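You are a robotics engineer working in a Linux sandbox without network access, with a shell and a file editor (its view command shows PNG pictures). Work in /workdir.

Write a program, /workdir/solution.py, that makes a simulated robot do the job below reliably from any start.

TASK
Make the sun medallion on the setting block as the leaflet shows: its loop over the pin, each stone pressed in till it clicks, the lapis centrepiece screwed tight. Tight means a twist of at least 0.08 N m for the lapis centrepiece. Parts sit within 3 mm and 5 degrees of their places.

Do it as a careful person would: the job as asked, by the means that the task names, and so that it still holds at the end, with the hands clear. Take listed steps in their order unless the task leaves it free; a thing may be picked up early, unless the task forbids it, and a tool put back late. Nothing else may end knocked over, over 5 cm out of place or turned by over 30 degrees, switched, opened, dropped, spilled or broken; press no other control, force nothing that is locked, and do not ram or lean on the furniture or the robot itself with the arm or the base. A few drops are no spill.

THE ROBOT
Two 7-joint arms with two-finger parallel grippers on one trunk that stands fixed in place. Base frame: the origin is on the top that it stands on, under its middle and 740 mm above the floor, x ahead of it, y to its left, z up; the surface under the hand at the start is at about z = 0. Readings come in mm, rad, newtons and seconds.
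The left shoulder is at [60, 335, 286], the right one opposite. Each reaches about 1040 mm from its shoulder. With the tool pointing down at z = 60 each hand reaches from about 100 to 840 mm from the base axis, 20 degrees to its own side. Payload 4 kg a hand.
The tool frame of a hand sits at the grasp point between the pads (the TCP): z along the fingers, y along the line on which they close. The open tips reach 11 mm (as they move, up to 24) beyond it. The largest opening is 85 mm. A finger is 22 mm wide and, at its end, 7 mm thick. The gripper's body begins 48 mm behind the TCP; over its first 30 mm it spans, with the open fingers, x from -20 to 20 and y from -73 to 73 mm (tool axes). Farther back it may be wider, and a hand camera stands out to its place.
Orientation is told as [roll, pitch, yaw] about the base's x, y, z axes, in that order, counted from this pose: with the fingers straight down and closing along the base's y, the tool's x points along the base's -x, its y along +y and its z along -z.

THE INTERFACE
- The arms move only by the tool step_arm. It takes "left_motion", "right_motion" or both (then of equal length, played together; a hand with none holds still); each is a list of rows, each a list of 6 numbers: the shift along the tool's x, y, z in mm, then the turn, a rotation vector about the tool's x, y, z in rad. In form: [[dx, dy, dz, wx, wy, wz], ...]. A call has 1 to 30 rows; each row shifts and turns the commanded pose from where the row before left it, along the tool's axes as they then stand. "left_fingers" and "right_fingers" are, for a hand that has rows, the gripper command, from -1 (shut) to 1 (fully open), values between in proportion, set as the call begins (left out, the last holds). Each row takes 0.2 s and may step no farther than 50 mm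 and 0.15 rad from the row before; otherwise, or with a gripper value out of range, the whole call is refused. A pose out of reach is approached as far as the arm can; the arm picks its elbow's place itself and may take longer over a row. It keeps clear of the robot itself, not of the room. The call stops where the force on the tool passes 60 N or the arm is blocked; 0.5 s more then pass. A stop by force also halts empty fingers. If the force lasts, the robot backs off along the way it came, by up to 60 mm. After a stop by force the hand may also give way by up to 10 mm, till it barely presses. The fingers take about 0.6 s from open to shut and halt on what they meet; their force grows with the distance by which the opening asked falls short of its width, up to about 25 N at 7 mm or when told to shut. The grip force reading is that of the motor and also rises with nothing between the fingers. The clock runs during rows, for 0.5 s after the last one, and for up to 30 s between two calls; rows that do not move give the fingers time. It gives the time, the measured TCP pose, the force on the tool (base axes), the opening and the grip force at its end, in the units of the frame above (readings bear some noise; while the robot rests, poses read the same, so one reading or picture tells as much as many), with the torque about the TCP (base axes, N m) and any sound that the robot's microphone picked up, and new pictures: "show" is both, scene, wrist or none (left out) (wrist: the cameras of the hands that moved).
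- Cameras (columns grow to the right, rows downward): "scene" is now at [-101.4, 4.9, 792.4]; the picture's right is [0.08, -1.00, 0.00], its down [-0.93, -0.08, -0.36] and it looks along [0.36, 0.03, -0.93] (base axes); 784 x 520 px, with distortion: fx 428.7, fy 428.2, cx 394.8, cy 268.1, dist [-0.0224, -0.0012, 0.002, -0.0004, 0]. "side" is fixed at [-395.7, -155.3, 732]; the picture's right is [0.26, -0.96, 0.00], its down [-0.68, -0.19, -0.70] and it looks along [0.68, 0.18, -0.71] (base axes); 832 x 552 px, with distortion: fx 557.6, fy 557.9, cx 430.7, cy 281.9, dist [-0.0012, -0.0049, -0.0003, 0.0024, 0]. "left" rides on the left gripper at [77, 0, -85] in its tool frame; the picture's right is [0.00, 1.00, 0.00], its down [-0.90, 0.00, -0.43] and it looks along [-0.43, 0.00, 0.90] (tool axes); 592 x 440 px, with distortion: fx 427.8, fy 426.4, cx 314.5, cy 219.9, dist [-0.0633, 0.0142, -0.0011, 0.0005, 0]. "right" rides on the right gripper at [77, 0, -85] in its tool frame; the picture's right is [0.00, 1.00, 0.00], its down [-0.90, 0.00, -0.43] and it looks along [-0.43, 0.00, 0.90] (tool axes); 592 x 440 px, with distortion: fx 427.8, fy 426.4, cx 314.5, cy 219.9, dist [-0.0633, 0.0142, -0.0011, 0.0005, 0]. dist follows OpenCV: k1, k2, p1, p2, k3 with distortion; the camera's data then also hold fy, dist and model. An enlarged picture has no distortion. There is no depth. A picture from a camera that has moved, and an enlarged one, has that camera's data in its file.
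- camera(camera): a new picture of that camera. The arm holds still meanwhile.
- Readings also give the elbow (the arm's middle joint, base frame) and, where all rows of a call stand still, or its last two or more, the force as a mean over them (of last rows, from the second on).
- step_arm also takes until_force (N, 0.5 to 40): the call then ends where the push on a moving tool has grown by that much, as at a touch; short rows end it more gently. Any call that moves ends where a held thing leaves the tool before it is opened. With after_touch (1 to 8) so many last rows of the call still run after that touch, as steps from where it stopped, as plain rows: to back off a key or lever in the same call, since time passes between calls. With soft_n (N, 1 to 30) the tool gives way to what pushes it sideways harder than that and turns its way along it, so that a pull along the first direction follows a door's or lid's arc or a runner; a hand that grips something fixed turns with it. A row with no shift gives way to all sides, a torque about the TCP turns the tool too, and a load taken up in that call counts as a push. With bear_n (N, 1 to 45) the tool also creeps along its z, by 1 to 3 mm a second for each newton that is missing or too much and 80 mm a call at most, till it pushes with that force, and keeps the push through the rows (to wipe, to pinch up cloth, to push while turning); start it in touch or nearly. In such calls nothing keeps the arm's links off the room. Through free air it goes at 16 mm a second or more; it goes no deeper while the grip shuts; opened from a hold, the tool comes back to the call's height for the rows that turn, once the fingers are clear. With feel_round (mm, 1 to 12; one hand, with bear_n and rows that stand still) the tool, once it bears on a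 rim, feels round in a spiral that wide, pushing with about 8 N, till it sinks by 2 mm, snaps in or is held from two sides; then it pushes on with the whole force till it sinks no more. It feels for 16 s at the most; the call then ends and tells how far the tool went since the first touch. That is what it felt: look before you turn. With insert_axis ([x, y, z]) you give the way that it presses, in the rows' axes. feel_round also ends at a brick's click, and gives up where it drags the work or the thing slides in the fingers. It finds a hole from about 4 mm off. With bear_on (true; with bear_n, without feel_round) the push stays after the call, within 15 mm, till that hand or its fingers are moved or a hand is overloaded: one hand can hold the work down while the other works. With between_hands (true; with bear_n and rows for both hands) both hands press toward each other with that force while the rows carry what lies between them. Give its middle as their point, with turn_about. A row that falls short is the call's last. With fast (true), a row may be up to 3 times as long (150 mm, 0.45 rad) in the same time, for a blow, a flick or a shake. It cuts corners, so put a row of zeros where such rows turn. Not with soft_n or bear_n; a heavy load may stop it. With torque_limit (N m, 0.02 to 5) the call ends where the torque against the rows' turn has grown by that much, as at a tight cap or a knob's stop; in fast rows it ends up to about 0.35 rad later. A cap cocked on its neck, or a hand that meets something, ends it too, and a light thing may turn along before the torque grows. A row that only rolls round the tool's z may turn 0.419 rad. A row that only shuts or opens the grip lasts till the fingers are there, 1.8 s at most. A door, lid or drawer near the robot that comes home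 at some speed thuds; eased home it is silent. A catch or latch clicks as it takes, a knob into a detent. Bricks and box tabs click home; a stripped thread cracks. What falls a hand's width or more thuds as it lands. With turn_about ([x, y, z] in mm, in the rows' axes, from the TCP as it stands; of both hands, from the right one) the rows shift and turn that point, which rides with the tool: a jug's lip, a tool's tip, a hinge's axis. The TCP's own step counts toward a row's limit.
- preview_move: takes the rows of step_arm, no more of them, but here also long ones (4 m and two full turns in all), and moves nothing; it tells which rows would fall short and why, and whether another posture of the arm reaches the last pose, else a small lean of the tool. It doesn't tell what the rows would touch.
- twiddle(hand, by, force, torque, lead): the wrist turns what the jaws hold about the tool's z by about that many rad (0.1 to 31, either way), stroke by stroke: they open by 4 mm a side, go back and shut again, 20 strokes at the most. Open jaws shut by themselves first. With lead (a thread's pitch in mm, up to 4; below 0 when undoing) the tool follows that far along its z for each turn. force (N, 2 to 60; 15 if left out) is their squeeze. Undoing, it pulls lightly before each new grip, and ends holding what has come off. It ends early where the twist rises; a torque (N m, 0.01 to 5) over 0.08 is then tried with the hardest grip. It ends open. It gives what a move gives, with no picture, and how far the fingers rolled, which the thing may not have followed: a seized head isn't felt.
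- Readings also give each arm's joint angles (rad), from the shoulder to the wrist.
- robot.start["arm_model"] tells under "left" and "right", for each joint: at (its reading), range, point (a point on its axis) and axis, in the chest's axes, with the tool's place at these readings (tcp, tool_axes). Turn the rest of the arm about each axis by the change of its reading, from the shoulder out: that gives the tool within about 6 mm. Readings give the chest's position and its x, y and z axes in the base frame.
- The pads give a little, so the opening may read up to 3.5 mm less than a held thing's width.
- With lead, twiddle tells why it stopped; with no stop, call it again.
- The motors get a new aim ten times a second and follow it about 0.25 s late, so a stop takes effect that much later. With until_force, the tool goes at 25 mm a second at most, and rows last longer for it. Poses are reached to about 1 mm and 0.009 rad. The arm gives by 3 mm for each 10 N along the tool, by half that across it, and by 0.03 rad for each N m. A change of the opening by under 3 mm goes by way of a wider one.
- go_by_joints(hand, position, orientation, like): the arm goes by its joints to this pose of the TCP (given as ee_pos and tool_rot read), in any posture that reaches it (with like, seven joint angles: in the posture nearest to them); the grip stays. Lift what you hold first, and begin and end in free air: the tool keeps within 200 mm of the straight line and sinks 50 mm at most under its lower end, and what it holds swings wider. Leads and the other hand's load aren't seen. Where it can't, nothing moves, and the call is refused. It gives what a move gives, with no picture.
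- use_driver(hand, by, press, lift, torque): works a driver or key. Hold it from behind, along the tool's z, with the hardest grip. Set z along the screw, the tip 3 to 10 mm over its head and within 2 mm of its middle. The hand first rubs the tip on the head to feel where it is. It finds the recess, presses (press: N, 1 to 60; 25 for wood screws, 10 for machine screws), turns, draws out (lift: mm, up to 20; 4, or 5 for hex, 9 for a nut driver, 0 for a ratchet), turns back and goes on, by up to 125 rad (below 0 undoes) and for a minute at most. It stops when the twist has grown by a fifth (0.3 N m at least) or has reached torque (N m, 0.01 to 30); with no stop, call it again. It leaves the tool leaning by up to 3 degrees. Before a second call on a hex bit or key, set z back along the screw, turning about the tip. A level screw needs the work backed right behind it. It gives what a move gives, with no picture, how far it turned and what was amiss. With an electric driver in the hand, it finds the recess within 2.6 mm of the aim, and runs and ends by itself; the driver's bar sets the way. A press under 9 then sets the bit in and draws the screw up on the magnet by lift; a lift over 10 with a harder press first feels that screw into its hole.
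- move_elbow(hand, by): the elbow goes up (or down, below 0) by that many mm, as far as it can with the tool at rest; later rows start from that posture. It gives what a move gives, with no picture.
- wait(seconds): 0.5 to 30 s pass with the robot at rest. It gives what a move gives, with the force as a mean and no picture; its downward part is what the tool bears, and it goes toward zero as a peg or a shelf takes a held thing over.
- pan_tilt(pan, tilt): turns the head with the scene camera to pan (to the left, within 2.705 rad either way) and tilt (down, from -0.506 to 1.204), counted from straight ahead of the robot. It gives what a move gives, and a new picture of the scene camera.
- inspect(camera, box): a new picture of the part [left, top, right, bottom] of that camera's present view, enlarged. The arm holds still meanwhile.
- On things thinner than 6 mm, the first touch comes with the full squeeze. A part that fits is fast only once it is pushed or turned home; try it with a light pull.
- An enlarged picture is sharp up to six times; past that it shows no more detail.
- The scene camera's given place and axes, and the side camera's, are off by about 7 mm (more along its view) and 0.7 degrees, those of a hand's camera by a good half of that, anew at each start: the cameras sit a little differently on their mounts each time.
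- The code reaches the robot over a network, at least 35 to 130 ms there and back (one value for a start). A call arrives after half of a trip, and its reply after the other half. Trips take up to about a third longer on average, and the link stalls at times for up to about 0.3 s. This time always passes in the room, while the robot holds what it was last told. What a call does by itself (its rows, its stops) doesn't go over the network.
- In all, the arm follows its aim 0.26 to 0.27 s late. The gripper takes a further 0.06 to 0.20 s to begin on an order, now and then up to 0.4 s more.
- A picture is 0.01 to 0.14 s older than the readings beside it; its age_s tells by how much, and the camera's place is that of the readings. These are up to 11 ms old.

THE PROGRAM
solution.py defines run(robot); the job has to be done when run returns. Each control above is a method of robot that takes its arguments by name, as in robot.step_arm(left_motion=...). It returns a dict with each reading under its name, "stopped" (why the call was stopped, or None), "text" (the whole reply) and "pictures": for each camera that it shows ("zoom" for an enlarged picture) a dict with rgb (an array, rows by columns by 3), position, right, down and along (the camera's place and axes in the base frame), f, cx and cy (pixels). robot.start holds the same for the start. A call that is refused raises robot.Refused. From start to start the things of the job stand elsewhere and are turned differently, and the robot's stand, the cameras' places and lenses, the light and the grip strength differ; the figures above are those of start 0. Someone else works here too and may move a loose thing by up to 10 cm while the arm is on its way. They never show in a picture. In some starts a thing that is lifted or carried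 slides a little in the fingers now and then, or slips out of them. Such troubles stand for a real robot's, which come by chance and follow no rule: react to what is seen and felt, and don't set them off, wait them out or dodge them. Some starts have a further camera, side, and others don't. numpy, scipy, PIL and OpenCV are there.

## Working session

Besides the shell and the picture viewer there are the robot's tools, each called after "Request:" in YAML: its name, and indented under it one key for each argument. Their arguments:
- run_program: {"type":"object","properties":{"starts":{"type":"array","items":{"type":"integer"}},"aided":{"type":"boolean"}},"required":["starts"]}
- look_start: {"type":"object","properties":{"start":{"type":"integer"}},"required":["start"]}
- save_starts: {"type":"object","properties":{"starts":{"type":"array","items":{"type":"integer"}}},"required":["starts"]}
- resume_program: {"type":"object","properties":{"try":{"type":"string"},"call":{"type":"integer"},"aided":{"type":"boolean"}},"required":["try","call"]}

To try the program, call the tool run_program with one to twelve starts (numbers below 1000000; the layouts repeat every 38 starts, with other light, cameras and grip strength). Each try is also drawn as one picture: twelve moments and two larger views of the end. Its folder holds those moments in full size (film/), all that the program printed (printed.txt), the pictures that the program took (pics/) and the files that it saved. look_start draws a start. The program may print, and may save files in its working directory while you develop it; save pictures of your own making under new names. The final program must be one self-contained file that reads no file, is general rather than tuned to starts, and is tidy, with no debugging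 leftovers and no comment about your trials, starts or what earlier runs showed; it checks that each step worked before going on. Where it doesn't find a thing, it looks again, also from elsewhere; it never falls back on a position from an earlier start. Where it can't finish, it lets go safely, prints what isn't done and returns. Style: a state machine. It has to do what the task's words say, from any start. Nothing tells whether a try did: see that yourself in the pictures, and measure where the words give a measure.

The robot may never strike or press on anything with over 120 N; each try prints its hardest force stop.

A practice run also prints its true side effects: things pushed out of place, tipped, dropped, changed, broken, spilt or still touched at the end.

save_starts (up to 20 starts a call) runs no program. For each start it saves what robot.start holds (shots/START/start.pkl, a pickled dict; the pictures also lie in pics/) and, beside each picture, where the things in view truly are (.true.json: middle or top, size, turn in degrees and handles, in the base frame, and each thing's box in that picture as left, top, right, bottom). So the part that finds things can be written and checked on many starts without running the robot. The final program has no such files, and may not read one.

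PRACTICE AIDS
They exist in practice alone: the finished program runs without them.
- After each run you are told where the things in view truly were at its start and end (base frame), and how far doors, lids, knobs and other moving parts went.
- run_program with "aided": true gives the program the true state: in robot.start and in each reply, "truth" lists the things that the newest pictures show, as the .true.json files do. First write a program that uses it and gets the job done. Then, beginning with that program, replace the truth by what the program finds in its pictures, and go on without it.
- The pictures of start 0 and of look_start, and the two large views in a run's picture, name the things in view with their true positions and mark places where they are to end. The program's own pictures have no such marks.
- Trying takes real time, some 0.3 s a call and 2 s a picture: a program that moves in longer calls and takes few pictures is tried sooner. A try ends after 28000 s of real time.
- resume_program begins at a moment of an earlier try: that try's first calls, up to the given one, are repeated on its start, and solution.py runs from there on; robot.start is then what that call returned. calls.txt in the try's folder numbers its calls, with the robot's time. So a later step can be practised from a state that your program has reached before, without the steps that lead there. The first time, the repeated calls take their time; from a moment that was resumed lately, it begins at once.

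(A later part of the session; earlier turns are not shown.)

```bash
cd /workdir/dev; cat p4_body.py p5_plan.py
```

```text
# ---------------------------------------------------------------------------- the robot's body

class Arm:
    """Kinematics of one arm, on batches of joint angles."""

    UPPER, FORE, WRIST, SIDESTEP = 420.8, 314.4, 309.5, 24.6

    def __init__(self, start, name):
        model, chest = start["arm_model"][name], np.array(start["chest position"])
        self.side = 1 if name == "left" else -1
        self.at = np.array(model["at"])
        self.low, self.high = np.array(model["range"]).T
        self.points = np.array(model["point"]) + chest
        self.lines = np.array(model["axis"]) / np.linalg.norm(model["axis"], axis=1)[:, None]
        self.tcp = np.array(model["tcp"]) + chest
        self.axes = Rotation.from_matrix(np.array(model["tool_axes"]).T).as_matrix()
        self.shoulder = at_height(self.points[0], self.points[1, 2])

    def forward(self, joints):
        """TCP, tool axes, and each joint's point and axis."""
        joints = np.atleast_2d(joints)
        turned, moved, points, lines = np.tile(np.eye(3), (len(joints), 1, 1)), np.zeros((len(joints), 3)), [], []
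        for point, line, angle in zip(self.points, self.lines, (joints - self.at).T):
            points.append(turned @ point + moved)
            lines.append(turned @ line)
            cross = np.cross(np.eye(3), line)
            angle = angle[:, None, None]
            turned = turned @ (np.eye(3) + np.sin(angle) * cross + (1 - np.cos(angle)) * (cross @ cross))
            moved = points[-1] - turned @ point
        return turned @ self.tcp + moved, turned @ self.axes, np.stack(points, 1), np.stack(lines, 1)

    def follow(self, joints, places, axes):
        """The postures nearest to these that reach the poses, and whether they do."""
        joints = np.array(joints, float, ndmin=2)
        for _ in range(10):
            tcp, now, points, lines = self.forward(joints)
            error = np.c_[(places - tcp) / 300, Rotation.from_matrix(axes @ now.transpose(0, 2, 1)).as_rotvec()]
            if np.abs(error).max() < 5e-4:
                break
            rates = np.concatenate([np.cross(lines, tcp[:, None] - points) / 300, lines], 2)
            step = (rates @ np.linalg.solve(rates.transpose(0, 2, 1) @ rates + 1e-3 * np.eye(6), error[..., None]))[..., 0]
            joints += step * np.minimum(1, 0.4 / (np.abs(step).max(1, keepdims=True) + 1e-9))
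        return joints, np.linalg.norm(error, axis=1) < 5e-3

    def reach(self, places, axes):
        """Postures for these poses with the elbow up, over the line from the shoulder to the wrist."""
        places, axes = np.atleast_2d(places), np.reshape(axes, (-1, 3, 3))
        wrist = places - self.WRIST * axes[:, :, 2] - self.shoulder
        out, span = np.hypot(wrist[:, 0], wrist[:, 1]) + 1e-6, np.clip(np.linalg.norm(wrist, axis=1), 200, 730)
        heading = np.arctan2(wrist[:, 1], wrist[:, 0]) - self.side * np.arcsin(np.minimum(self.SIDESTEP / out, 1))
        upper, fore = self.UPPER, self.FORE
        joints = np.zeros((len(places), 7))
        joints[:, 0] = -self.side * heading
        joints[:, 1] = np.arctan2(out, wrist[:, 2]) - np.arccos((upper ** 2 + span ** 2 - fore ** 2) / (2 * upper * span))
        joints[:, 3] = np.arccos((span ** 2 - upper ** 2 - fore ** 2) / (2 * upper * fore))
        pitch = np.arctan2((axes[:, :, 2] * radial(heading)).sum(1), axes[:, 2, 2]) % (2 * np.pi)
        joints[:, 5] = pitch - joints[:, 1] - joints[:, 3]
        _, now, _, lines = self.forward(joints)
        joints[:, 6] = np.arctan2((np.cross(now[:, :, 0], axes[:, :, 0]) * lines[:, 6]).sum(1),
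                                  (now[:, :, 0] * axes[:, :, 0]).sum(1))
        joints, reached = self.follow(joints, places, axes)
        joints[:, 6] = wrap(joints[:, 6])
        return joints, reached

    def slack(self, joints):
        """How far each posture stays from the nearest joint limit."""
        return np.minimum(joints - self.low, self.high - joints).min(-1)

    def link_balls(self, points):
        """Balls that cover the upper arm, forearm and wrist, for each posture's joint points."""
        balls = [(points[:, 1] + (points[:, 3] - points[:, 1]) * s, 58) for s in np.linspace(0.2, 0.8, 5)]
        balls += [(points[:, 3], 70)]
        balls += [(points[:, 3] + (points[:, 5] - points[:, 3]) * s, 46) for s in np.linspace(0.2, 0.85, 5)]
        balls += [(points[:, 5], 56)]
        return np.stack([np.c_[place, np.full(len(place), radius)] for place, radius in balls], 1)

    def column_balls(self):
        return np.r_[chain(at_height(self.shoulder, 15), at_height(self.shoulder, 240), 52, 8), [[*self.shoulder, 72]]]


def hand_balls(gap):
    """Balls that cover the hand in its tool frame; the fingertips come first."""
    tip, half = tip_reach(gap), gap / 2
    balls = [(x, s * (half + 3.5), tip - z, 4.5) for z in (4.5, 13) for s in (-1, 1) for x in (-7, 0, 7)]
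    balls += [(x, s * (half + 8), tip - 26, 9) for s in (-1, 1) for x in (-4, 4)]
    balls += [(x, s * (half + 12), tip - 43, 13) for s in (-1, 1) for x in (-4, 4)]
    balls += [(x, s * (32 + 0.27 * gap), z, 18) for s in (-1, 1) for x in (-4, 4) for z in (-42, -66)]
    balls += [(0, s * 20, -72, 24) for s in (-1, 1)]
    balls += [(0, 0, z, 41) for z in (-105, -135, -170, -205, -240, -270)]
    balls += [(81, 0, -95, 22), (62, 0, -120, 18)] + [(55, y, -150, 21) for y in (-30, 0, 30)]
    return np.array(balls, float)


def finger_hulls(gap, margin):
    """Convex bodies round the fingers, in the tool frame, as far as the hand's camera sees them."""
    tip, half = tip_reach(gap), gap / 2
    hulls = []
    for s in (-1, 1):
        pad = [(x * (11 + margin), s * y, z) for x in (-1, 1) for y, z in
               ((half - margin, tip + margin), (half + 8 + margin, tip + margin), (half + 16 + margin, tip - 8),
                (half - margin, tip - 45), (half + 20 + margin, tip - 45))]
        link = [(x * (18 + margin), s * y, z) for x in (-1, 1) for y, z in
                ((half - margin, tip - 36), (half + 28 + margin, tip - 30), (10, -60), (78, -60))]
        hulls += [np.array(pad, float), np.array(link, float)]
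    return hulls


MAST_BALLS = np.r_[[(*radial(a)[:2] * 28, 20, 24) for a in np.arange(8) * np.pi / 4], [(0, 0, 65, 34)],
                   [(x, y, 106, 16) for x in (-98, -78, -55, -30, 30, 55) for y in (-13, 13)],
                   chain([0, 0, 115], [-160, 0, 740], 18, 30), [(-150, 0, 790, 85)]]


def placed(balls, places, axes):
    """Balls of a tool frame in the base frame, for each pose."""
    centres = places[:, None] + balls[:, :3] @ axes.transpose(0, 2, 1)
    return np.concatenate([centres, np.broadcast_to(balls[:, 3:], (*centres.shape[:2], 1))], 2)


def arm_balls(arm, joints, gap):
    """Balls that cover a whole arm in one posture."""
    tcp, axes, points, _ = arm.forward(joints)
    return np.r_[arm.column_balls(), arm.link_balls(points)[0], placed(hand_balls(gap), tcp, axes)[0]]


# ---------------------------------------------------------------------------- the room

class Part:
    """A part by its kind, the middle of its foot, its axes, and how far off that place may be."""

    def __init__(self, kind, place, doubt):
        self.kind, self.place, self.axes, self.doubt = kind, place, np.eye(3), doubt
        self.sightings = 1
        # Its width where it is gripped, its reach and height, and the fingertips' height over its foot in the grip.
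        self.width, self.radius, self.top, self.tips = {
            "plate": (16.0, PLATE_REACH, STUD_TOP, 4.4), "lapis": (28.0, 14.0, 20.0, 2.8)}.get(kind, (16.0, 8.0, 15.0, 5.3))

    def posts(self):
        """Upright cylinders (x, y, radius, top) round it."""
        x, y, z = self.place
        if self.kind == "plate":
            return [(x, y, self.radius, z + SEAT_FLOOR), (x, y, 47, z + SEAT_RIM), (x, y, 8.5, z + self.top)]
        return [(x, y, self.radius + 0.5, z + self.top)]

    def balls(self):
        """Balls that cover it, in its own axes."""
        if self.kind != "plate":
            return np.array([[0, 0, self.top / 2, self.radius + 1]])
        rings = np.concatenate([r * radial(np.arange(n) * 2 * np.pi / n) for r, n in ((66, 32), (48, 16), (30, 8))])
        return np.c_[rings + 3 * UP, np.full(len(rings), 4.0)]


class Room:
    """What is known to stand on the table, and how near a set of balls comes to it."""

    def __init__(self):
        self.leaflet = None
        self.block = None        # middle of its top
        self.block_turn = None   # bearing of the loop pin
        self.loose = []          # the parts that lie about
        self.plate = None        # the plate, once it lies on the block
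        self.fitted = []         # the gems that are fast on it

    def posts(self, leave_out):
        """Upright cylinders (x, y, radius, top) round the block and the parts, but for one of these."""
        posts = [post for part in self.loose + self.fitted if part is not leave_out for post in part.posts()]
        if self.plate is not None:
            posts += self.plate.posts()[2:]
        if self.block is not None:
            posts.append((*self.block[:2], BLOCK_RADIUS + 1.5, BLOCK_TOP))
            if self.block_turn is None:
                posts.append((*self.block[:2], 82, PIN_TOP))
            else:
                posts += [(*(self.block + radius * radial(self.block_turn + bearing))[:2], 2.5, PIN_TOP)
                          for radius, bearing in PINS]
                posts += [(*(self.block + 57 * radial(self.block_turn + (k + 0.5) * np.pi / 2))[:2], 22, 9) for k in range(4)]
        return np.array(posts, float).reshape(-1, 4)

    def clearance(self, balls, leave_out=None):
        """The least distance from each set of balls to the things, the leaflet and the wall behind it."""
        centres, radii = balls[..., :3], balls[..., 3]
        least = np.full(radii.shape, 500.0)
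        for x, y, radius, top in self.posts(leave_out):
            out, over = level_distance(centres, [x, y]) - radius, centres[..., 2] - top
            least = np.minimum(least, np.where((out > 0) & (over > 0), np.hypot(out, over), np.maximum(out, over)))
        if self.leaflet is not None:
            local = centres - self.leaflet.foot
            back, beside = local @ self.leaflet.back, np.abs(local @ self.leaflet.side) - LEAFLET_HALF
            face = (local[..., 2] * LEAFLET_RUN - back * LEAFLET_TOP) / np.hypot(LEAFLET_RUN, LEAFLET_TOP)
            card = np.maximum(np.maximum(face, beside - 6), local[..., 2] - LEAFLET_TOP - 6) - 4
            least = np.minimum(least, np.minimum(card, LEAFLET_DEPTH + 10 - back))
        return (least - radii).min(-1)

    def hide_in(self, view):
        """Marks the leaflet, the block and the mast in a view."""
        view.hide_balls(MAST_BALLS[:-1] + [0, 0, 0, 4])
        if self.leaflet is not None:
            view.hide(self.leaflet.corners(5))
        if self.block is not None:
            ring = radial(np.arange(24) * np.pi / 12)
            view.hide(np.r_[self.block + BLOCK_RADIUS * ring, at_height(self.block, 0) + 55 * ring])

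    def take_in(self, view, middle, half, step, doubt):
        """Brings the list of loose gems up to date with what a view shows."""
        missed = [part for part in self.loose if part.kind != "plate" and part.place[2] == 0]
        for kind, place in find_gems(view, middle, half, step):
            same = [gem for gem in missed if gem.kind == kind and level_distance(gem.place, place) < gem.doubt + doubt + 5]
            if not same:
                self.loose.append(Part(kind, place, doubt))
                continue
            gem = min(same, key=lambda gem: level_distance(gem.place, place))
            missed.remove(gem)
            gem.sightings += 1
            if doubt <= gem.doubt:
                gem.place, gem.doubt = place, doubt
        for gem in missed:
            around = gem.place + 8 * UP + (gem.radius + 6 + gem.doubt / 2) * radial(np.arange(12) * np.pi / 6)
            if doubt <= 2 * gem.doubt and view.sees(view.project(around)).all() and np.abs(around - middle)[:, :2].max() < half:
                self.loose.remove(gem)


def ball_gap(balls, others):
    """The least distance from each set of balls to the other balls."""
    squares = (balls[..., :3] ** 2).sum(-1)[..., None] + (others[:, :3] ** 2).sum(-1) - 2 * balls[..., :3] @ others[:, :3].T
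    return (np.sqrt(np.maximum(squares, 0)) - others[:, 3] - balls[..., 3:]).min((-1, -2))


# ---------------------------------------------------------------------------- a hand

class Trouble(Exception):
    """A step went otherwise than planned."""


class NoWay(Trouble):
    """The arm can't get to a pose."""


class Hand:
    """One arm with its gripper and camera."""

    def __init__(self, robot, name, room):
        self.robot, self.name, self.room = robot, name, room
        self.arm = Arm(robot.start, name)
        self.other = None
        self.mount, self.calibrated = np.zeros(6), False
        self.load = np.zeros((0, 4))   # balls round what it holds, in the tool frame
        self.parked = False
        self.clicked = False
        self.read(robot.start)
        self.aim, self.aim_axes = self.place, self.axes

    def read(self, reply):
        self.place = np.array(reply[self.name + "_ee_pos"])
        self.axes = Rotation.from_euler("xyz", reply[self.name + "_tool_rot"]).as_matrix() @ TOOL_DOWN
        self.joints = np.array(reply[self.name + "_joint angles"])
        self.force = np.array(reply[self.name + "_force"])
        self.gap = reply[self.name + "_finger_gap"]
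        self.stopped = reply["stopped"]
        sounds = " ".join(line for line in reply["text"].splitlines() if line.startswith("heard"))
        self.clicked = self.clicked or "snap" in sounds or "click" in sounds

    def balls(self):
        return arm_balls(self.arm, self.joints, self.gap)

    def room_for(self, joints, gap=None, poses=None, leave_out=None, others=None):
        """The least clearance of the arm in each posture: with its load, or without at exact poses of the tool."""
        tcp, axes, points, _ = self.arm.forward(joints)
        if poses is not None:
            tcp, axes = poses
        shape = hand_balls(self.gap if gap is None else gap)
        hand, links = placed(np.r_[shape, self.load] if poses is None else shape, tcp, axes), self.arm.link_balls(points)
        whole = np.concatenate([hand, links], 1)
        fixed = np.r_[MAST_BALLS, self.other.arm.column_balls() if others is None else others]
        above_table = hand[:, 16:len(shape), 2] - shape[16:, 3]
        beside_shelves = 610 - np.abs(links[:, :6, 1]) - links[:, :6, 3]
        return np.min([self.room.clearance(whole, leave_out), ball_gap(whole, fixed) - 4,
                       ball_gap(hand, self.arm.column_balls()) - 4, above_table.min(1), beside_shelves.min(1)], 0)

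    def try_poses(self, places, axes, lifts, gap=None, leave_out=None, from_above=False):
        """Rates tool poses that are approached along the tool's z, or from above, from these distances, farthest first.

        Gives the postures at the first distance and the least clearance on the way; that is -inf if out of reach.
        """
        places, axes = np.atleast_2d(places), np.reshape(axes, (-1, 3, 3))
        back = np.tile(UP, (len(axes), 1)) if from_above else -axes[:, :, 2]
        first, good = self.arm.reach(places + lifts[0] * back, axes)
        joints, least = first.copy(), np.full(len(places), 500.0)
        for lift in lifts:
            good &= self.arm.slack(joints) > 0.1
            if not good.any():
                break
            poses = places[good] + lift * back[good], axes[good]
            joints[good], reached = self.arm.follow(joints[good], *poses)
            room = self.room_for(joints[good], gap, poses, leave_out)
            least[good] = np.minimum(least[good], np.where(reached, room, -np.inf))
        good &= (self.arm.slack(joints) > 0.1) & (joints[:, 3] > 0.3)
        return first, np.where(good, least, -np.inf)

    def sight(self, part, places, axes):
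        """How far the camera's line of sight to a part stays from what could hide it, for each tool pose."""
        ends, parts = places + axes @ CAMERA_AT, np.linspace(0.12, 1, 14)[:, None]
        line = (part.place + 3 * UP) * (1 - parts) + ends[:, None] * parts
        line = np.concatenate([line, np.zeros((*line.shape[:2], 1))], 2)
        return np.minimum(self.room.clearance(line, part), ball_gap(line, MAST_BALLS))

    def effort(self, joints):
        """A cost for going to these postures and working there."""
        return (np.abs(joints - self.joints).max(-1) + 4 * np.clip(0.45 - self.arm.slack(joints), 0, None)
                + np.abs(joints[..., 2] * np.sin(joints[..., 1])) + np.abs(joints[..., 4]))

    def postures_round(self, headings, out, height):
        """Postures with the tool upright, at these headings and this distance from the shoulder."""
        places = at_height(self.arm.shoulder, height) + out * radial(headings)
        return self.arm.reach(places, np.array([tool_axes(h + np.pi) for h in headings]))[0]

    def rests(self):
        """Folded postures over the arm's own base, the usual one first."""
        return self.postures_round(-self.arm.side * np.array([0.25, 0.9, -0.5, 1.5, -1.2, 2.2, -2.0, 2.8]), 130, 440)

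    def between(self, a, b):
        return np.linspace(a, b, int(np.abs((b - a) * [2, 2, 1, 2, 1, 1, 0.5]).max() / 0.05) + 3)

    def route(self, goal, others=None):
        """Postures that lead to the goal through free air, each joined to the last by a straight run of the joints."""
        ends = np.array([self.joints, goal])
        need = min(14.0, self.room_for(ends, others=others).min() - 2.5)

        def free(a, b):
            way = self.between(a, b)
            tcp = self.arm.forward(way)[0]
            return tcp[:, 2].min() > min(tcp[0, 2], tcp[-1, 2]) - 25 and self.room_for(way, others=others).min() > need

        if free(*ends):
            return [goal]
        tcp, axes, _, _ = self.arm.forward(ends)
        stops = [self.arm.follow(ends, tcp + shift, axes)[0] for shift in (60 * UP, 150 * UP, 260 * UP, -70 * axes[:, :, 2])]
        headings = -self.arm.side * np.linspace(-0.6, 2.9, 11)
        stops += [self.postures_round(headings, *shape) for shape in ((130, 440), (210, 260), (300, 180), (380, 330))]
        stops = np.concatenate(stops)
        stops = np.concatenate([np.c_[stops[:, :6], np.full(len(stops), roll)] for roll in ends[:, 6]])
        stops = stops[(self.arm.slack(stops) > 0.05) & (self.room_for(stops, others=others) > need + 4)]
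        nodes = np.r_[ends, stops]
        costs = np.abs(nodes[:, None] - nodes).max(-1) + 0.3 * np.abs(nodes[:, None] - nodes)[..., :6].sum(-1) + 0.4
        checked = set()
        for _ in range(400):
            before = dijkstra(costs, indices=1, return_predecessors=True)[1]
            if before[0] < 0:
                break
            path = [0]
            while path[-1] != 1:
                path.append(before[path[-1]])
            for a, b in zip(path, path[1:]):
                if (a, b) not in checked and not free(nodes[a], nodes[b]):
                    costs[a, b] = costs[b, a] = np.inf
                    break
                checked.add((a, b))
            else:
                return list(nodes[path[1:]])
        raise NoWay(f"the {self.name} arm finds no free way")

    def run_joints(self, joints, pose=None):
        place, axes = pose or [part[0] for part in self.arm.forward(joints)[:2]]
        angles = Rotation.from_matrix(axes @ TOOL_DOWN).as_euler("xyz")
        try:
            self.read(self.robot.go_by_joints(hand=self.name, position=place.tolist(), orientation=angles.tolist(),
                                              like=joints.tolist()))
        except self.robot.Refused as refusal:
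            raise NoWay(f"the {self.name} arm can't go there: {refusal}")
        self.aim, self.aim_axes = (self.place, self.axes) if self.stopped else (place, axes)
        if self.stopped:
            raise Trouble(f"the {self.name} arm was stopped: {self.stopped}")

    def park(self, clear_of=None):
        """Folds the arm away; with clear_of (balls), into a posture that leaves those free."""
        if self.parked and (clear_of is None or ball_gap(self.balls()[9:], clear_of) > 30):
            return
        rests = self.rests()
        rests = rests[self.room_for(rests, others=self.other.balls()) > 15]
        if clear_of is not None:
            gaps = [ball_gap(arm_balls(self.arm, rest, self.gap)[9:], clear_of) for rest in rests]
            rests = rests[np.argsort(-np.minimum(gaps, 45), kind="stable")]
        for rest in rests[:3]:
            rest[6] = np.clip(self.joints[6], -2.0, 2.0)
            try:
                for joints in self.route(rest, self.other.balls()):
                    self.run_joints(joints)
            except NoWay:
                continue
            self.parked = True
            return
        raise NoWay(f"the {self.name} arm can't be folded away")

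    def travel(self, place, axes, joints, reach_on=0.0):
        """Goes through free air to a pose, with the other arm out of the way, also of a further approach."""
        self.other.park()
        way = self.route(joints)
        last = self.arm.follow(joints, place + reach_on * axes[:, 2], axes)[0][0]
        swept = np.concatenate([np.linspace(a, b, 5) for a, b in zip([self.joints] + way, way + [last])])
        self.other.park(np.concatenate([arm_balls(self.arm, posture, self.gap)[9:] for posture in swept]))
        self.parked = False
        for stop in way[:-1]:
            self.run_joints(stop)
        self.run_joints(joints, (place, axes))

    def rows_to(self, place, axes, step):
        spin = Rotation.from_matrix(self.aim_axes.T @ axes).as_rotvec()
        count = min(28, int(max(np.linalg.norm(place - self.aim) / step, np.linalg.norm(spin) / 0.08)) + 1)
        return [[*((self.aim_axes @ rotation(spin * i / count)).T @ (place - self.aim) / count).tolist(),
                 *(spin / count).tolist()] for i in range(count)]

    def step(self, rows, gap=None, **options):
        if gap is not None:
            options[self.name + "_fingers"] = float(np.clip(2 * gap / FULL_GAP - 1, -1, 1))
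        self.read(self.robot.step_arm(**{self.name + "_motion": rows}, **options))

    def move(self, place, axes=None, step=20.0, rest=0, **options):
        """Goes straight to a pose; tells whether it got there without being stopped."""
        axes = self.aim_axes if axes is None else axes
        way = place - self.aim
        self.step(self.rows_to(place, axes, step) + [[0.0] * 6] * rest, **options)
        if self.stopped and "row's line" in self.stopped:
            self.aim, self.aim_axes = self.aim + way * ((self.place - self.aim) @ way) / (way @ way + 1e-9), axes
        elif self.stopped or np.linalg.norm(self.place - place) > 6 or np.abs(self.axes - axes).max() > 0.04:
            self.aim, self.aim_axes = self.place, self.axes
            return False
        else:
            self.aim, self.aim_axes = place, axes
        return not self.stopped

    def go(self, place, axes=None, **options):
        """Like move, but through free air, where nothing should stop it."""
        if not self.move(place, axes, **options):
            raise Trouble(f"the {self.name} hand didn't get there: {self.stopped or 'it fell short'}")

    def lower(self, place, force):
        """Goes slowly toward a place, till it pushes with this force; tells whether it touched."""
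        self.move(place, step=2.0, until_force=force)
        return bool(self.stopped)

    def settle(self):
        self.step([[0.0] * 6])

    def set_gap(self, gap):
        """Opens or shuts the fingers and waits for them."""
        self.step([[0.0] * 6] * 6, gap)

    def look(self, at=None, radius=None, margin=None):
        """A picture from the hand's camera, with the fingers masked; with at and radius, enlarged round that point."""
        if at is None:
            picture = self.robot.camera(camera=self.name)["pictures"][self.name]
        else:
            picture = self.robot.inspect(camera=self.name, box=self.box_round(at, radius))["pictures"]["zoom"]
        view = View(picture, self.mount)
        for hull in finger_hulls(self.gap, margin or (1.0 if self.calibrated else 6.0)):
            view.hide(self.place + hull @ self.axes.T)
        return view

    def camera_for(self, place, axes):
        """The view, without its picture, that the camera would have with the tool at this pose."""
        picture = self.robot.start["pictures"][self.name]
        turned = axes @ CAMERA_AXES
        return View(dict(picture, position=place + axes @ CAMERA_AT, right=turned[:, 0], down=turned[:, 1],
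                         along=turned[:, 2]), self.mount)

    def box_round(self, at, radius):
        view = self.camera_for(self.place, self.axes)
        size = np.array(view.rgb.shape[1::-1], float)
        half = size / size[1] * min(radius * view.focal[0] / np.linalg.norm(at - view.origin), size[1] / 2)
        middle = np.clip(view.project(at), half, size - half)
        return [int(round(edge)) for edge in np.r_[middle - half, middle + half]]
```

```bash
cd /workdir/dev; cat p6_job.py
```

```text
# ---------------------------------------------------------------------------- the job

class Hopeless(Exception):
    """The job can't be finished."""


class Grip:
    """A hand's pose for gripping a part, the opening on the way there, and the way back from it."""

    def __init__(self, hand, place, axes, joints, gap, back):
        self.hand, self.place, self.axes, self.joints, self.gap, self.back = hand, place, axes, joints, gap, back


# Kinds of grip in the order of preference: the tool's lean, how far the part sits from the middle of the pads,
# by how much the fingers open wider than the part, and the clearance that the arm needs.
GRIP_STYLES = ((0.0, 0, 11, 4.0), (0.0, 6, 10, 3.0), (0.0, 6, 6, 1.5), (0.2, 0, 10, 3.0), (0.2, 6, 8, 2.0),
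               (0.35, 0, 10, 3.0), (0.35, 6, 8, 2.0), (0.5, 5, 8, 2.0), (0.62, 5, 6, 0.5))


YAWS = np.arange(24) * np.pi / 12
HOVER = 80.0          # distance from which a grip is approached
HEAD_DOUBT = 25.0     # how far off a place seen from the head may be
TABLE_MIDDLE, TABLE_HALF = np.array([220.0, 0.0, 0.0]), 540.0


class Job:
    """The state machine: each state is a method that does its step and returns the next state."""

    def __init__(self, robot):
        self.robot, self.room = robot, Room()
        self.hands = [Hand(robot, name, self.room) for name in ("left", "right")]
        self.hands[0].other, self.hands[1].other = self.hands[::-1]
        self.hand = self.hands[0]          # the hand at work
        self.steps = [("plate", None), *SEATS, ("lapis", None)]
        self.part = None                   # the loose part that is being fetched
        self.held = None                   # the part in the hand, with its pose in the tool frame
        self.last_seen = None              # where a part that went missing last was
        self.head_shift = np.zeros(3)      # correction of the head camera's place
        self.phantoms = []                 # what the head camera took for a part and a closer look didn't confirm
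        self.unseen = np.zeros((0, 3))     # spots of the table that the present search hasn't seen
        self.setbacks = 0

    @property
    def kind(self):
        return self.steps[0][0]

    def work(self):
        state = self.survey
        while state is not None:
            try:
                state = state()
            except (Trouble, self.robot.Refused) as trouble:
                print(f"Setback: {trouble}")
                self.setbacks += 1
                state = self.recover if self.setbacks <= 8 else self.give_up
            except Hopeless as reason:
                print(f"Stopping: {reason}")
                state = self.give_up

    # ------------------------------------------------------------------------ looking

    def head_view(self, picture, arms=True):
        view = View(dict(picture, position=np.array(picture["position"]) + self.head_shift))
        self.room.hide_in(view)
        for hand in self.hands:
            view.hide_balls(hand.balls() + [0, 0, 0, 6])
        return view

    def take_in(self, view, middle, half, step, doubt):
        """Notes the gems that a view shows and the spots of the table that it covers."""
        self.room.take_in(view, middle, half, step, doubt)
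        if doubt >= HEAD_DOUBT:
            self.room.loose = [part for part in self.room.loose if part.doubt < HEAD_DOUBT or not any(
                part.kind == kind and level_distance(part.place, place) < 12 for kind, place in self.phantoms)]
        covered = np.abs(self.unseen - middle)[:, :2].max(1) < half - 15
        for shift in 11 * radial(np.arange(4) * np.pi / 2):
            covered &= view.sees(view.project(self.unseen + shift))
        self.unseen = self.unseen[~covered]

    def note_plate(self, view, middle, half, doubt):
        """Looks for the loose plate in a view, on the table or on the block; gives it, or None."""
        found = find_plate(view, middle, half)
        if found is None:
            return None
        place, bearing, margin = found
        plate = next((part for part in self.room.loose if part.kind == "plate"), None)
        if plate is None:
            plate = Part("plate", place, doubt)
            self.room.loose.append(plate)
        plate.place, plate.axes, plate.doubt = place, turn(bearing), max(doubt, 10.0)
        if doubt < HEAD_DOUBT and margin > 0.015:
            place, axes, fit = fit_plate(view, place, plate.axes, False)
            if fit > 0.5:
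                plate.place, plate.axes, plate.doubt = place, axes, 1.0
        return plate

    def look_round(self, hand, middle, half):
        """Takes a picture with a hand's camera and notes the parts that it shows."""
        view = hand.look()
        self.room.hide_in(view)
        self.take_in(view, middle, half, 1.0, 4.0)
        if self.kind == "plate":
            self.note_plate(view, middle, half, 4.0)
        return view

    def look_from_head(self, tiles):
        """Looks the table over with the head camera, in so many enlarged tiles each way."""
        for hand in self.hands:
            hand.park()
        picture = self.robot.pan_tilt(pan=0.0, tilt=1.204)["pictures"]["scene"]
        view = self.head_view(picture)
        if self.kind == "plate":
            self.note_plate(view, TABLE_MIDDLE, TABLE_HALF, HEAD_DOUBT)
        size = np.array(picture["rgb"].shape[1::-1])
        for corner in np.ndindex(tiles, tiles):
            if tiles > 1:
                box = np.r_[np.multiply(corner, 0.45), np.multiply(corner, 0.45) + 0.55] * np.tile(size, 2)
                view = self.head_view(self.robot.inspect(camera="scene", box=np.int32(box).tolist())["pictures"]["zoom"])
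            self.take_in(view, TABLE_MIDDLE, TABLE_HALF, 1.5, HEAD_DOUBT)

    def peer_at(self, spot):
        """Looks at a spot of the table with whichever hand's camera best sees it; tells whether one could."""
        axes = np.array([tool_axes(yaw, lean) for lean in (0.0, 0.45, -0.45) for yaw in YAWS[::2]])
        places = spot - axes @ (CAMERA_AT + 270 * CAMERA_AXES[:, 2] + [25, 0, 0])
        options = []
        for hand in self.hands:
            joints, room = hand.try_poses(places, axes, [0])
            sight = hand.sight(Part("lapis", spot, 0.0), places, axes)
            worth = np.minimum(sight, 20) / 4 - hand.effort(joints) - 3 * np.abs(axes[:, 2, 0]) - 2 * hand.parked
            options += [(worth[i], hand, i, joints[i]) for i in np.flatnonzero((room > 15) & (sight > -2))]
        for _, hand, i, joints in sorted(options, key=lambda option: -option[0])[:4]:
            try:
                hand.travel(places[i], axes[i], joints)
            except NoWay:
                continue
            self.hand = hand
            self.look_round(hand, spot, 200)
            return True
        return False

    # ------------------------------------------------------------------------ getting ready

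    def survey(self):
        """Finds the leaflet and the block, folds the arms away and looks the table over."""
        room, picture = self.room, self.robot.start["pictures"]["scene"]
        for pan in (None, 0.0, -0.5, 0.5):
            if pan is not None:
                picture = self.robot.pan_tilt(pan=pan, tilt=1.1)["pictures"]["scene"]
            view = self.head_view(picture)
            room.leaflet = room.leaflet or find_leaflet(view)
            if room.block is None:
                room.block = find_block(view, np.array([300.0, 0.0]), 420)
            if room.leaflet is not None:
                for hand in self.hands[::-1]:
                    hand.park()
                if room.block is not None:
                    self.look_from_head(1)
                    return self.calibrate
        raise Hopeless("the leaflet and the setting block weren't found")

    def calibrate(self):
        """Measures the block, its pins and a hand camera's mounting error, from four sides; one hand at a time."""
        room = self.room
        plates = [part.place for part in room.loose if part.kind == "plate"] or [room.block]
        self.hand = hand = max((hand for hand in self.hands if not hand.calibrated),
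                               key=lambda hand: level_distance(hand.arm.shoulder, plates[0]))
        heading = np.arctan2(*(room.block - hand.arm.shoulder)[1::-1])
        stands = [(2.1, 135, 25), (0.7, 195, -45), (-0.7, 130, -25), (-2.1, 185, 45)]
        centre, views = room.block, []
        for roll, height, aside in stands if hand.joints[6] < 0 else stands[::-1]:
            axes = tool_axes(heading + np.pi + roll + 0.1 * self.setbacks)
            places = at_height(centre, height) + np.outer([1, 0.5, 0], axes @ [0.4 * (height - 135), aside, 0])
            joints, clear = hand.try_poses(places, np.array([axes] * 3), [0])
            if clear.max() < 15:
                continue
            best = np.argmax(clear >= 15)
            hand.travel(places[best], axes, joints[best])
            hand.settle()
            views.append(hand.look())
            if len(views) == 1 and room.block_turn is None:
                centre = find_block(views[0], centre, 150)
                if centre is None:
                    raise Trouble(f"the {hand.name} camera doesn't show the block")
        if len(views) < 3:
            raise Trouble(f"the {hand.name} hand can't look at the block from enough sides")
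        mount, centre, fit = fit_mount(views, centre)
        bearing, clearness = find_pins(views, centre)
        if fit < 0.5 or clearness < 1.2:
            raise Trouble(f"the {hand.name} camera doesn't show the block clearly")
        hand.mount, hand.calibrated = mount, True
        if room.block_turn is None:
            self.head_shift = centre - room.block
            for part in room.loose:
                part.place = part.place + self.head_shift
            room.leaflet.foot += self.head_shift
        room.block, room.block_turn = centre, bearing
        for view in views:
            room.hide_in(view)
            self.take_in(view, centre, 230, 1.2, 4.0)
        if not hand.other.calibrated:
            return self.calibrate
        self.setbacks = 0
        return self.find

    # ------------------------------------------------------------------------ fetching a part

    def candidates(self):
        """The loose parts that would do for the present step, the surest and handiest first."""
        parts = [part for part in self.room.loose if part.kind == self.kind]
        return sorted(parts, key=lambda part: level_distance(part.place, self.hand.arm.shoulder)
                      + 0.5 * level_distance(part.place, self.room.block) + 600 * (part.sightings < 2 and part.doubt > 5))

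    def table_spots(self):
        x, y = np.meshgrid(np.arange(-180.0, 640, 20), np.arange(-500.0, 501, 20))
        spots = np.c_[x.ravel(), y.ravel(), np.full(x.size, 8.0)]
        balls = np.c_[spots, np.zeros(len(spots))][:, None]
        fixed = np.concatenate([MAST_BALLS] + [hand.arm.column_balls() for hand in self.hands])
        return spots[(self.room.clearance(balls) > 4) & (ball_gap(balls, fixed) > 4)]

    def find(self):
        """Makes sure that a part for the present step is known, searching ever more widely."""
        if self.last_seen is not None:
            spot, self.last_seen = self.last_seen, None
            self.peer_at(at_height(spot, 0.0))
        if self.candidates():
            return self.approach
        self.unseen = self.table_spots()
        self.look_from_head(2)
        for _ in range(2):
            for _ in range(12):
                if self.candidates():
                    return self.approach
                if not len(self.unseen):
                    break
                crowd = (level_distance(self.unseen[:, None], self.unseen) < 90).sum(1)
                spot = self.unseen[np.argmax(np.sqrt(crowd) * np.exp(-level_distance(self.unseen, self.room.block) / 200))]
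                radius = 15 if self.peer_at(at_height(spot, 0.0)) else 60
                self.unseen = self.unseen[level_distance(self.unseen, spot) > radius]
            self.unseen = self.table_spots()
        if self.candidates():
            return self.approach
        raise Hopeless(f"no {self.kind} was found")

    def target(self):
        """Where the foot of the present step's part is to end, and its axes there."""
        plate = self.room.plate
        if self.kind == "plate":
            return self.room.block, turn(self.room.block_turn)
        if self.kind == "lapis":
            return plate.place + HUB_TOP * UP, plate.axes
        return plate.place + SEAT_CIRCLE * plate.axes @ radial(np.radians(self.steps[0][1])) + SEAT_FLOOR * UP, plate.axes

    def grip_places(self, part, foot, axes, shifts):
        """The TCP's places for gripping a part that stands at foot, so far along the pads, with these tool axes."""
        slope = axes[:, 2, 0]
        corner = (SEAT_FLOOR if part.kind == "plate" else 0.0) + 1.4 + 11 * np.abs(slope) + shifts * slope
        return (foot + np.outer(np.maximum(part.tips, corner), UP) - tip_reach(part.width) * axes[:, :, 2]
                - shifts[:, None] * axes[:, :, 0])

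    def choose_grip(self, part):
        """The best way to grip a part: upright where there is room, else leaning; None if there is none."""
        flat = part.kind == "plate"
        goal, goal_axes = self.target()
        for lean, shift, spare, need in GRIP_STYLES:
            ways = [(yaw, side, end) for side in {lean, -lean} for end in {shift, -shift} for yaw in YAWS]
            axes, shifts = np.array([tool_axes(*way[:2]) for way in ways]), np.array(ways)[:, 2]
            places, gap, options = self.grip_places(part, part.place, axes, shifts), part.width + spare, []
            # The pads must come low enough to meet the part's side, and the plate is gripped in their middle.
            low = (places[:, 2] + 24 * axes[:, 2, 2] + shifts * axes[:, 2, 0] < part.place[2] + 9.5) & (not (flat and shift))
            for hand in self.hands:
                joints, room = hand.try_poses(places, axes, [HOVER, 50, 25, 0], gap, part, flat)
                back = np.tile(UP, (len(axes), 1)) if flat else -axes[:, :, 2]
                sight = np.minimum(*[hand.sight(part, places + lift * back, axes) for lift in (HOVER, 24)])
                stays = np.abs(axes - hand.aim_axes).max((1, 2)) < 0.02
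                worth = (np.minimum(room, 9) / 3 + np.minimum(sight, 12) / 4 - hand.effort(joints)
                         - 2.5 * hand.parked + 1.5 * stays)
                if flat and part.doubt < 5:
                    carried = goal_axes @ part.axes.T @ axes
                    ends, end_room = hand.try_poses(self.grip_places(part, goal, carried, shifts), carried, [30, 0],
                                                    gap, part, True)
                    worth += (axes[:, :, 0] @ part.axes[:, 0]) / 2 - 4 * np.clip(0.45 - hand.arm.slack(ends), 0, None)
                    room = np.minimum(room, end_room)
                options += [(worth[i], Grip(hand, places[i], axes[i], joints[i], gap, back[i]))
< truncated lines 284-320 >
...    self.part, self.grip = part, again
                return self.grasp
        raise Trouble(f"the {part.kind} gives no steady aim")

    def measure_loose(self, part):
        """Measures a part from close by; tells whether it is there."""
        if part.kind == "plate":
            place, axes, fit = fit_plate(self.hand.look(), part.place, part.axes, False)
            if fit < 0.4:
                return False
            part.place, part.axes = place, axes
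            return True
        view = self.hand.look()
        place, merit = fit_gem(view, part.kind, part.place, (4.0, 4.0))
        if merit < 1.25 or kind_at(view, place + (part.top - 3) * UP, 0.6 * part.radius) != part.kind:
            return False
        part.place = place
        return True

    def holds(self, part):
        return abs(self.hand.gap - part.width + 0.5) < 2.5

    def grasp(self):
        """Goes down to the part, looks once more from just above it, grips it and lifts it."""
        hand, part, grip = self.hand, self.part, self.grip
        hand.go(grip.place + (part.top + 4) * grip.back, gap=grip.gap, rest=2)
        expected = part.place
        if not self.measure_loose(part):
            hand.go(grip.place + HOVER * grip.back)
            self.forget(part)
            self.last_seen = part.place
            raise Trouble(f"the {part.kind} isn't where it was")
        place = grip.place + part.place - expected
        if level_distance(place, grip.place) > 1.5:
            hand.go(place + (part.top + 4) * grip.back)
        if hand.lower(place, 4.0) and hand.place[2] > place[2] + 2:
            raise Trouble(f"the fingers met something on the way to the {part.kind}")
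        hand.set_gap(0.0)
        self.room.loose.remove(part)
        if not self.holds(part):
            self.last_seen = part.place
            hand.set_gap(grip.gap)
            raise Trouble(f"the fingers didn't close on the {part.kind}")
        self.hold(part, part.place, part.axes)
        away = np.zeros(3)
        if part.kind == "plate":
            away = 10 * radial(np.arctan2(*(part.place - self.room.block)[1::-1]))
            hand.go(place + 24 * grip.back, step=8.0)
        hand.go(place + HOVER * grip.back + away, step=14.0)
        self.check_hold()
        if part.kind == "plate":
            return self.lay_plate
        return self.put_down if abs(grip.axes[2, 0]) > 0.05 else self.carry_gem

    def hold(self, part, place, axes):
        """Notes that the hand holds a part which now has this pose."""
        hand = self.hand
        part.place, part.axes = hand.axes.T @ (place - hand.place), hand.axes.T @ axes
        self.held, hand.load = part, placed(part.balls(), part.place[None], part.axes[None])[0]

    def held_pose(self):
        return self.hand.place + self.hand.axes @ self.held.place, self.hand.axes @ self.held.axes

    def check_hold(self):
        if not self.holds(self.held):
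            raise Trouble(f"the {self.held.kind} left the fingers")

    def let_go(self, spare):
        """Opens the fingers a little and gives the part, with its pose in the base frame."""
        part, hand = self.held, self.hand
        part.place, part.axes = self.held_pose()
        self.held, hand.load = None, np.zeros((0, 4))
        hand.set_gap(part.width + spare)
        return part

    def put_down(self):
        """Sets the held part upright on a free spot of the table near the block."""
        hand, part, room = self.hand, self.held, self.room
        spots = np.concatenate([at_height(room.block, 0.0) + (r + part.radius) * radial(YAWS) for r in (115, 150, 190)])
        free = room.clearance(np.c_[spots + 5 * UP, np.full(len(spots), part.radius)][:, None])
        spots = spots[(free > 30) & (spots[:, 0] > 120 + part.radius) & ((room.leaflet.foot - spots) @ room.leaflet.back > 90)]
        axes = np.array([turn(yaw) @ part.axes.T for yaw in YAWS[::2] for _ in spots]).reshape(-1, 3, 3)
        places = np.tile(spots, (len(YAWS[::2]), 1)) - axes @ part.place
        joints, clear = hand.try_poses(places, axes, [HOVER, 0], part.width + 11, None, True) if len(spots) else ([], [0])
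        if np.max(clear) < 5:
            raise Hopeless(f"there is no free spot for the {part.kind}")
        best = np.argmax(np.where(clear < 5, -np.inf, np.minimum(clear, 20) / 10 - hand.effort(joints)))
        hand.travel(places[best] + HOVER * UP, axes[best], joints[best], HOVER)
        hand.go(places[best] + 12 * UP)
        self.check_hold()
        hand.lower(places[best] - 8 * UP, 3.0)
        self.let_go(11)
        part.place, part.axes, part.doubt = at_height(part.place, 0.0), np.eye(3), 6.0
        room.loose.append(part)
        hand.go(hand.aim + HOVER * UP)
        return self.find

    # ------------------------------------------------------------------------ the leaflet's steps

    def step_done(self):
        self.steps.pop(0)
        self.setbacks = 0
        return self.find if self.steps else self.inspect

    def measure_held_plate(self):
        self.check_hold()
        place, axes, fit = fit_plate(self.hand.look(), *self.held_pose(), True, (6.0, 3.0, 1.5, 0.8, 0.6))
        if fit < 0.4:
            raise Trouble("the plate in the hand isn't seen clearly")
        self.hold(self.held, place, axes)

    def plate_grip(self, height):
        """The tool's pose that brings the held plate this high over its place on the block."""
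        axes = turn(self.room.block_turn) @ self.held.axes.T
        return self.room.block + height * UP - axes @ self.held.place, axes

    def lay_plate(self):
        """Lowers the plate onto the block with its loop over the pin."""
        hand, room = self.hand, self.room
        place, axes = self.plate_grip(28)
        joints, clear = hand.try_poses(place, axes, [0])
        if clear[0] < 0:
            raise Trouble("the plate can't be brought over the block in this grip")
        hand.travel(place, axes, joints[0], 28)
        hand.settle()
        for _ in range(4):
            self.measure_held_plate()
            hand.go(*self.plate_grip(12), step=5.0, rest=1)
            self.check_hold()
            hand.lower(self.plate_grip(-5)[0], 4.0)
            self.measure_held_plate()
            place, axes = self.held_pose()
            if place[2] < BLOCK_TOP + 1.5 and axes[2, 2] > np.cos(0.04):
                break
            hand.go(hand.aim + 14 * UP, step=5.0, rest=2)
        else:
            raise Trouble("the plate doesn't go down over the pins")
        room.plate = self.let_go(11)
        room.plate.place, room.plate.axes = at_height(place, BLOCK_TOP), turn(np.arctan2(axes[1, 0], axes[0, 0]))
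        hand.go(hand.aim + 40 * UP, step=10.0, rest=1)
        if not self.measure_medallion(hand.look()):
            room.plate, self.last_seen = None, room.block
            raise Trouble("the plate doesn't lie in its place")
        return self.step_done()

    def measure_medallion(self, view):
        """Measures the plate on the block, where it has a little play; tells whether it is in its place."""
        room = self.room
        place, axes, fit = fit_plate(view, room.plate.place, room.plate.axes, False, (2.5, 1.2, 0.7))
        twist = wrap(np.arctan2(axes[1, 0], axes[0, 0]) - room.block_turn)
        if fit < 0.35 or level_distance(place, room.block) > 2.8 or abs(twist) > np.radians(4.5):
            return False
        room.plate.place, room.plate.axes = place, axes
        return True

    def carry_gem(self):
        """Brings the held gem over its place, with the fingers turned clear of what is already there."""
        hand, gem = self.hand, self.held
        goal = self.target()[0] + (gem.kind == "lapis") * (THREAD_START - HUB_TOP) * UP
        axes = np.array([tool_axes(yaw) for yaw in YAWS])
        places = goal - axes @ gem.place
        lift = BLOCK_TOP + STUD_TOP + 14 - goal[2]
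        joints, clear = hand.try_poses(places, axes, [lift, 0], gem.width + 6, self.room.plate)
        worth = np.minimum(clear, 4) - hand.effort(joints) / 2
        if gem.kind == "lapis":
            worth = np.where(clear > 0, -np.abs(joints[:, 6] + 2.1), -np.inf)
        best = np.argmax(worth)
        if clear[best] < -0.5:
            raise Trouble(f"the {hand.name} hand has no room to set the {gem.kind}")
        hand.travel(places[best] + lift * UP, axes[best], joints[best], lift)
        self.check_hold()
        return self.start_thread if gem.kind == "lapis" else self.press_stone

    def misfit(self):
        """Looks at the held gem and its place in one picture; gives the level shift that brings it there."""
        hand, gem = self.hand, self.held
        self.check_hold()
        view = hand.look()
        if not self.measure_medallion(view):
            raise Trouble("the plate isn't seen in its place")
        view.clear[:] = 255
        foot, _ = fit_gem(view, gem.kind, self.held_pose()[0], (4.0, 0.8), hand.axes.T[:2])
        self.hold(gem, foot, np.eye(3))
        return at_height(self.target()[0] - foot, 0.0)

    def foot_height(self):
        return self.held_pose()[0][2] - BLOCK_TOP

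    def over_target(self, height):
        """The TCP's place that brings the held gem's foot this high over the block, above its place."""
        return at_height(self.target()[0], BLOCK_TOP + height) - self.hand.aim_axes @ self.held.place

    def press_stone(self):
        """Lines the stone up with its cup and presses it in till it clicks."""
        hand = self.hand
        hand.go(self.over_target(SEAT_RIM + 5), step=8.0, rest=2)
        aim = hand.place + self.misfit()
        hand.clicked = False
        for _ in range(5):
            if level_distance(aim, hand.aim) > 0.7:
                hand.go(at_height(aim, self.over_target(SEAT_RIM + 3)[2]), rest=1)
            hand.lower(at_height(aim, self.over_target(SEAT_FLOOR - 6)[2]), 6.0)
            if not hand.clicked and self.foot_height() < SEAT_RIM - 2:
                hand.lower(hand.aim - 9 * UP, 14.0)
            if hand.clicked:
                break
            aim = aim + self.misfit()
            hand.go(hand.aim + 4 * UP)
        else:
            raise Trouble(f"the {self.kind} doesn't click into its cup")
        stone = self.let_go(6)
        stone.place = self.target()[0]
        self.room.fitted.append(stone)
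        hand.go(hand.aim + 32 * UP, step=11.0)
        return self.step_done()

    def start_thread(self):
        """Sets the lapis on the stud, gives it a first turn and tries it with a light pull."""
        hand = self.hand
        hand.go(self.over_target(STUD_TOP + 5), step=8.0, rest=2)
        aim = hand.place + self.misfit()
        for _ in range(5):
            hand.go(at_height(aim, self.over_target(STUD_TOP + 3)[2]), rest=1)
            hand.lower(at_height(aim, self.over_target(HUB_TOP)[2]), 4.0)
            shift = self.misfit()
            if np.linalg.norm(shift) < 0.9:
                break
            aim = aim + shift
            hand.go(hand.aim + 4 * UP)
        else:
            raise Trouble("the lapis doesn't go onto the stud")
        stroke = min(4.2, hand.arm.high[6] - 0.5 - hand.joints[6])
        hand.step([[0.0] * 5 + [stroke / 30]] * 30, bear_n=3.0, turn_about=[*self.held.place[:2].tolist(), 0.0])
        hand.aim, hand.aim_axes = hand.place, hand.axes
        self.check_hold()
        hand.step([[0.0, 0.0, -0.8, 0.0, 0.0, 0.0]] * 5 + [[0.0] * 6] * 4)
        pull = -hand.force[2]
        hand.aim = hand.place
        if pull < 1.8:
            raise Trouble("the lapis hasn't taken the thread")
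        hand.lower(hand.aim - 6 * UP, 4.0)
        self.room.fitted.append(self.let_go(9))
        return self.tighten

    def tighten(self):
        """Screws the lapis down till it takes the torque, with the fingertips above the stones."""
        hand = self.hand
        for _ in range(3):
            hand.move(at_height(self.room.plate.place, BLOCK_TOP + SEAT_FLOOR + 16.5 + tip_reach(28)), rest=2)
            hand.read(self.robot.twiddle(hand=hand.name, by=25.0, force=20.0, torque=TIGHT_TORQUE, lead=0.2))
            hand.aim, hand.aim_axes = hand.place, hand.axes
            if hand.stopped and "torque asked" in hand.stopped:
                hand.go(hand.aim + 45 * UP, step=11.0)
                return self.step_done()
        raise Hopeless("the lapis doesn't come tight")

    def inspect(self):
        """Looks the finished medallion over and folds the arms away."""
        hand = self.hand
        hand.set_gap(FULL_GAP)
        view = hand.look()
        faults = [] if self.measure_medallion(view) else ["the plate isn't seen in its place"]
        faults += [f"a {gem.kind} isn't seen in its place" for gem in self.room.fitted
                   if kind_at(view, gem.place + (gem.top - 3) * UP, 4.0) != gem.kind]
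        print("Not confirmed: " + "; ".join(faults) if faults else "The medallion is finished.")
        return self.withdraw

    def withdraw(self):
        try:
            for hand in self.hands:
                hand.park()
        except Trouble as trouble:
            print(f"An arm stays over the table: {trouble}")
        return None

    # ------------------------------------------------------------------------ when things go wrong

    def rise(self):
        """Draws the hand back to where it is clear of everything on the table."""
        hand = self.hand
        if hand.place[2] < 110:
            back = -hand.aim_axes[:, 2] if self.held is None and hand.place[2] < 70 else UP
            hand.move(hand.aim + back * min(HOVER, (115 - hand.place[2]) / back[2]), step=10.0)

    def recover(self):
        """Gets the hand clear, empty, and takes the present step up again."""
        hand = self.hand
        if not all(hand.calibrated for hand in self.hands):
            return self.survey if self.room.block_turn is None else self.calibrate
        if not self.steps:
            return self.withdraw
        if self.kind == "lapis" and len(self.room.fitted) > len(SEATS):
            return self.tighten
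        if self.held is not None:
            hand.set_gap(0.0)
            if not self.holds(self.held):
                self.last_seen = self.held_pose()[0]
                self.held, hand.load = None, np.zeros((0, 4))
        self.rise()
        return self.find if self.held is None else self.put_down

    def give_up(self):
        """Sets down what is held, gets the hands clear and tells what isn't done."""
        try:
            self.rise()
            if self.held is not None and self.holds(self.held):
                self.put_down()
        except (Trouble, Hopeless, self.robot.Refused):
            self.hand.move(at_height(self.hand.aim, 15.0), step=6.0, until_force=3.0)
            if self.held is not None:
                self.let_go(11)
            self.rise()
        print("Not done: " + ", ".join(kind for kind, _ in self.steps))
        return self.withdraw


def run(robot):
    Job(robot).work()
```

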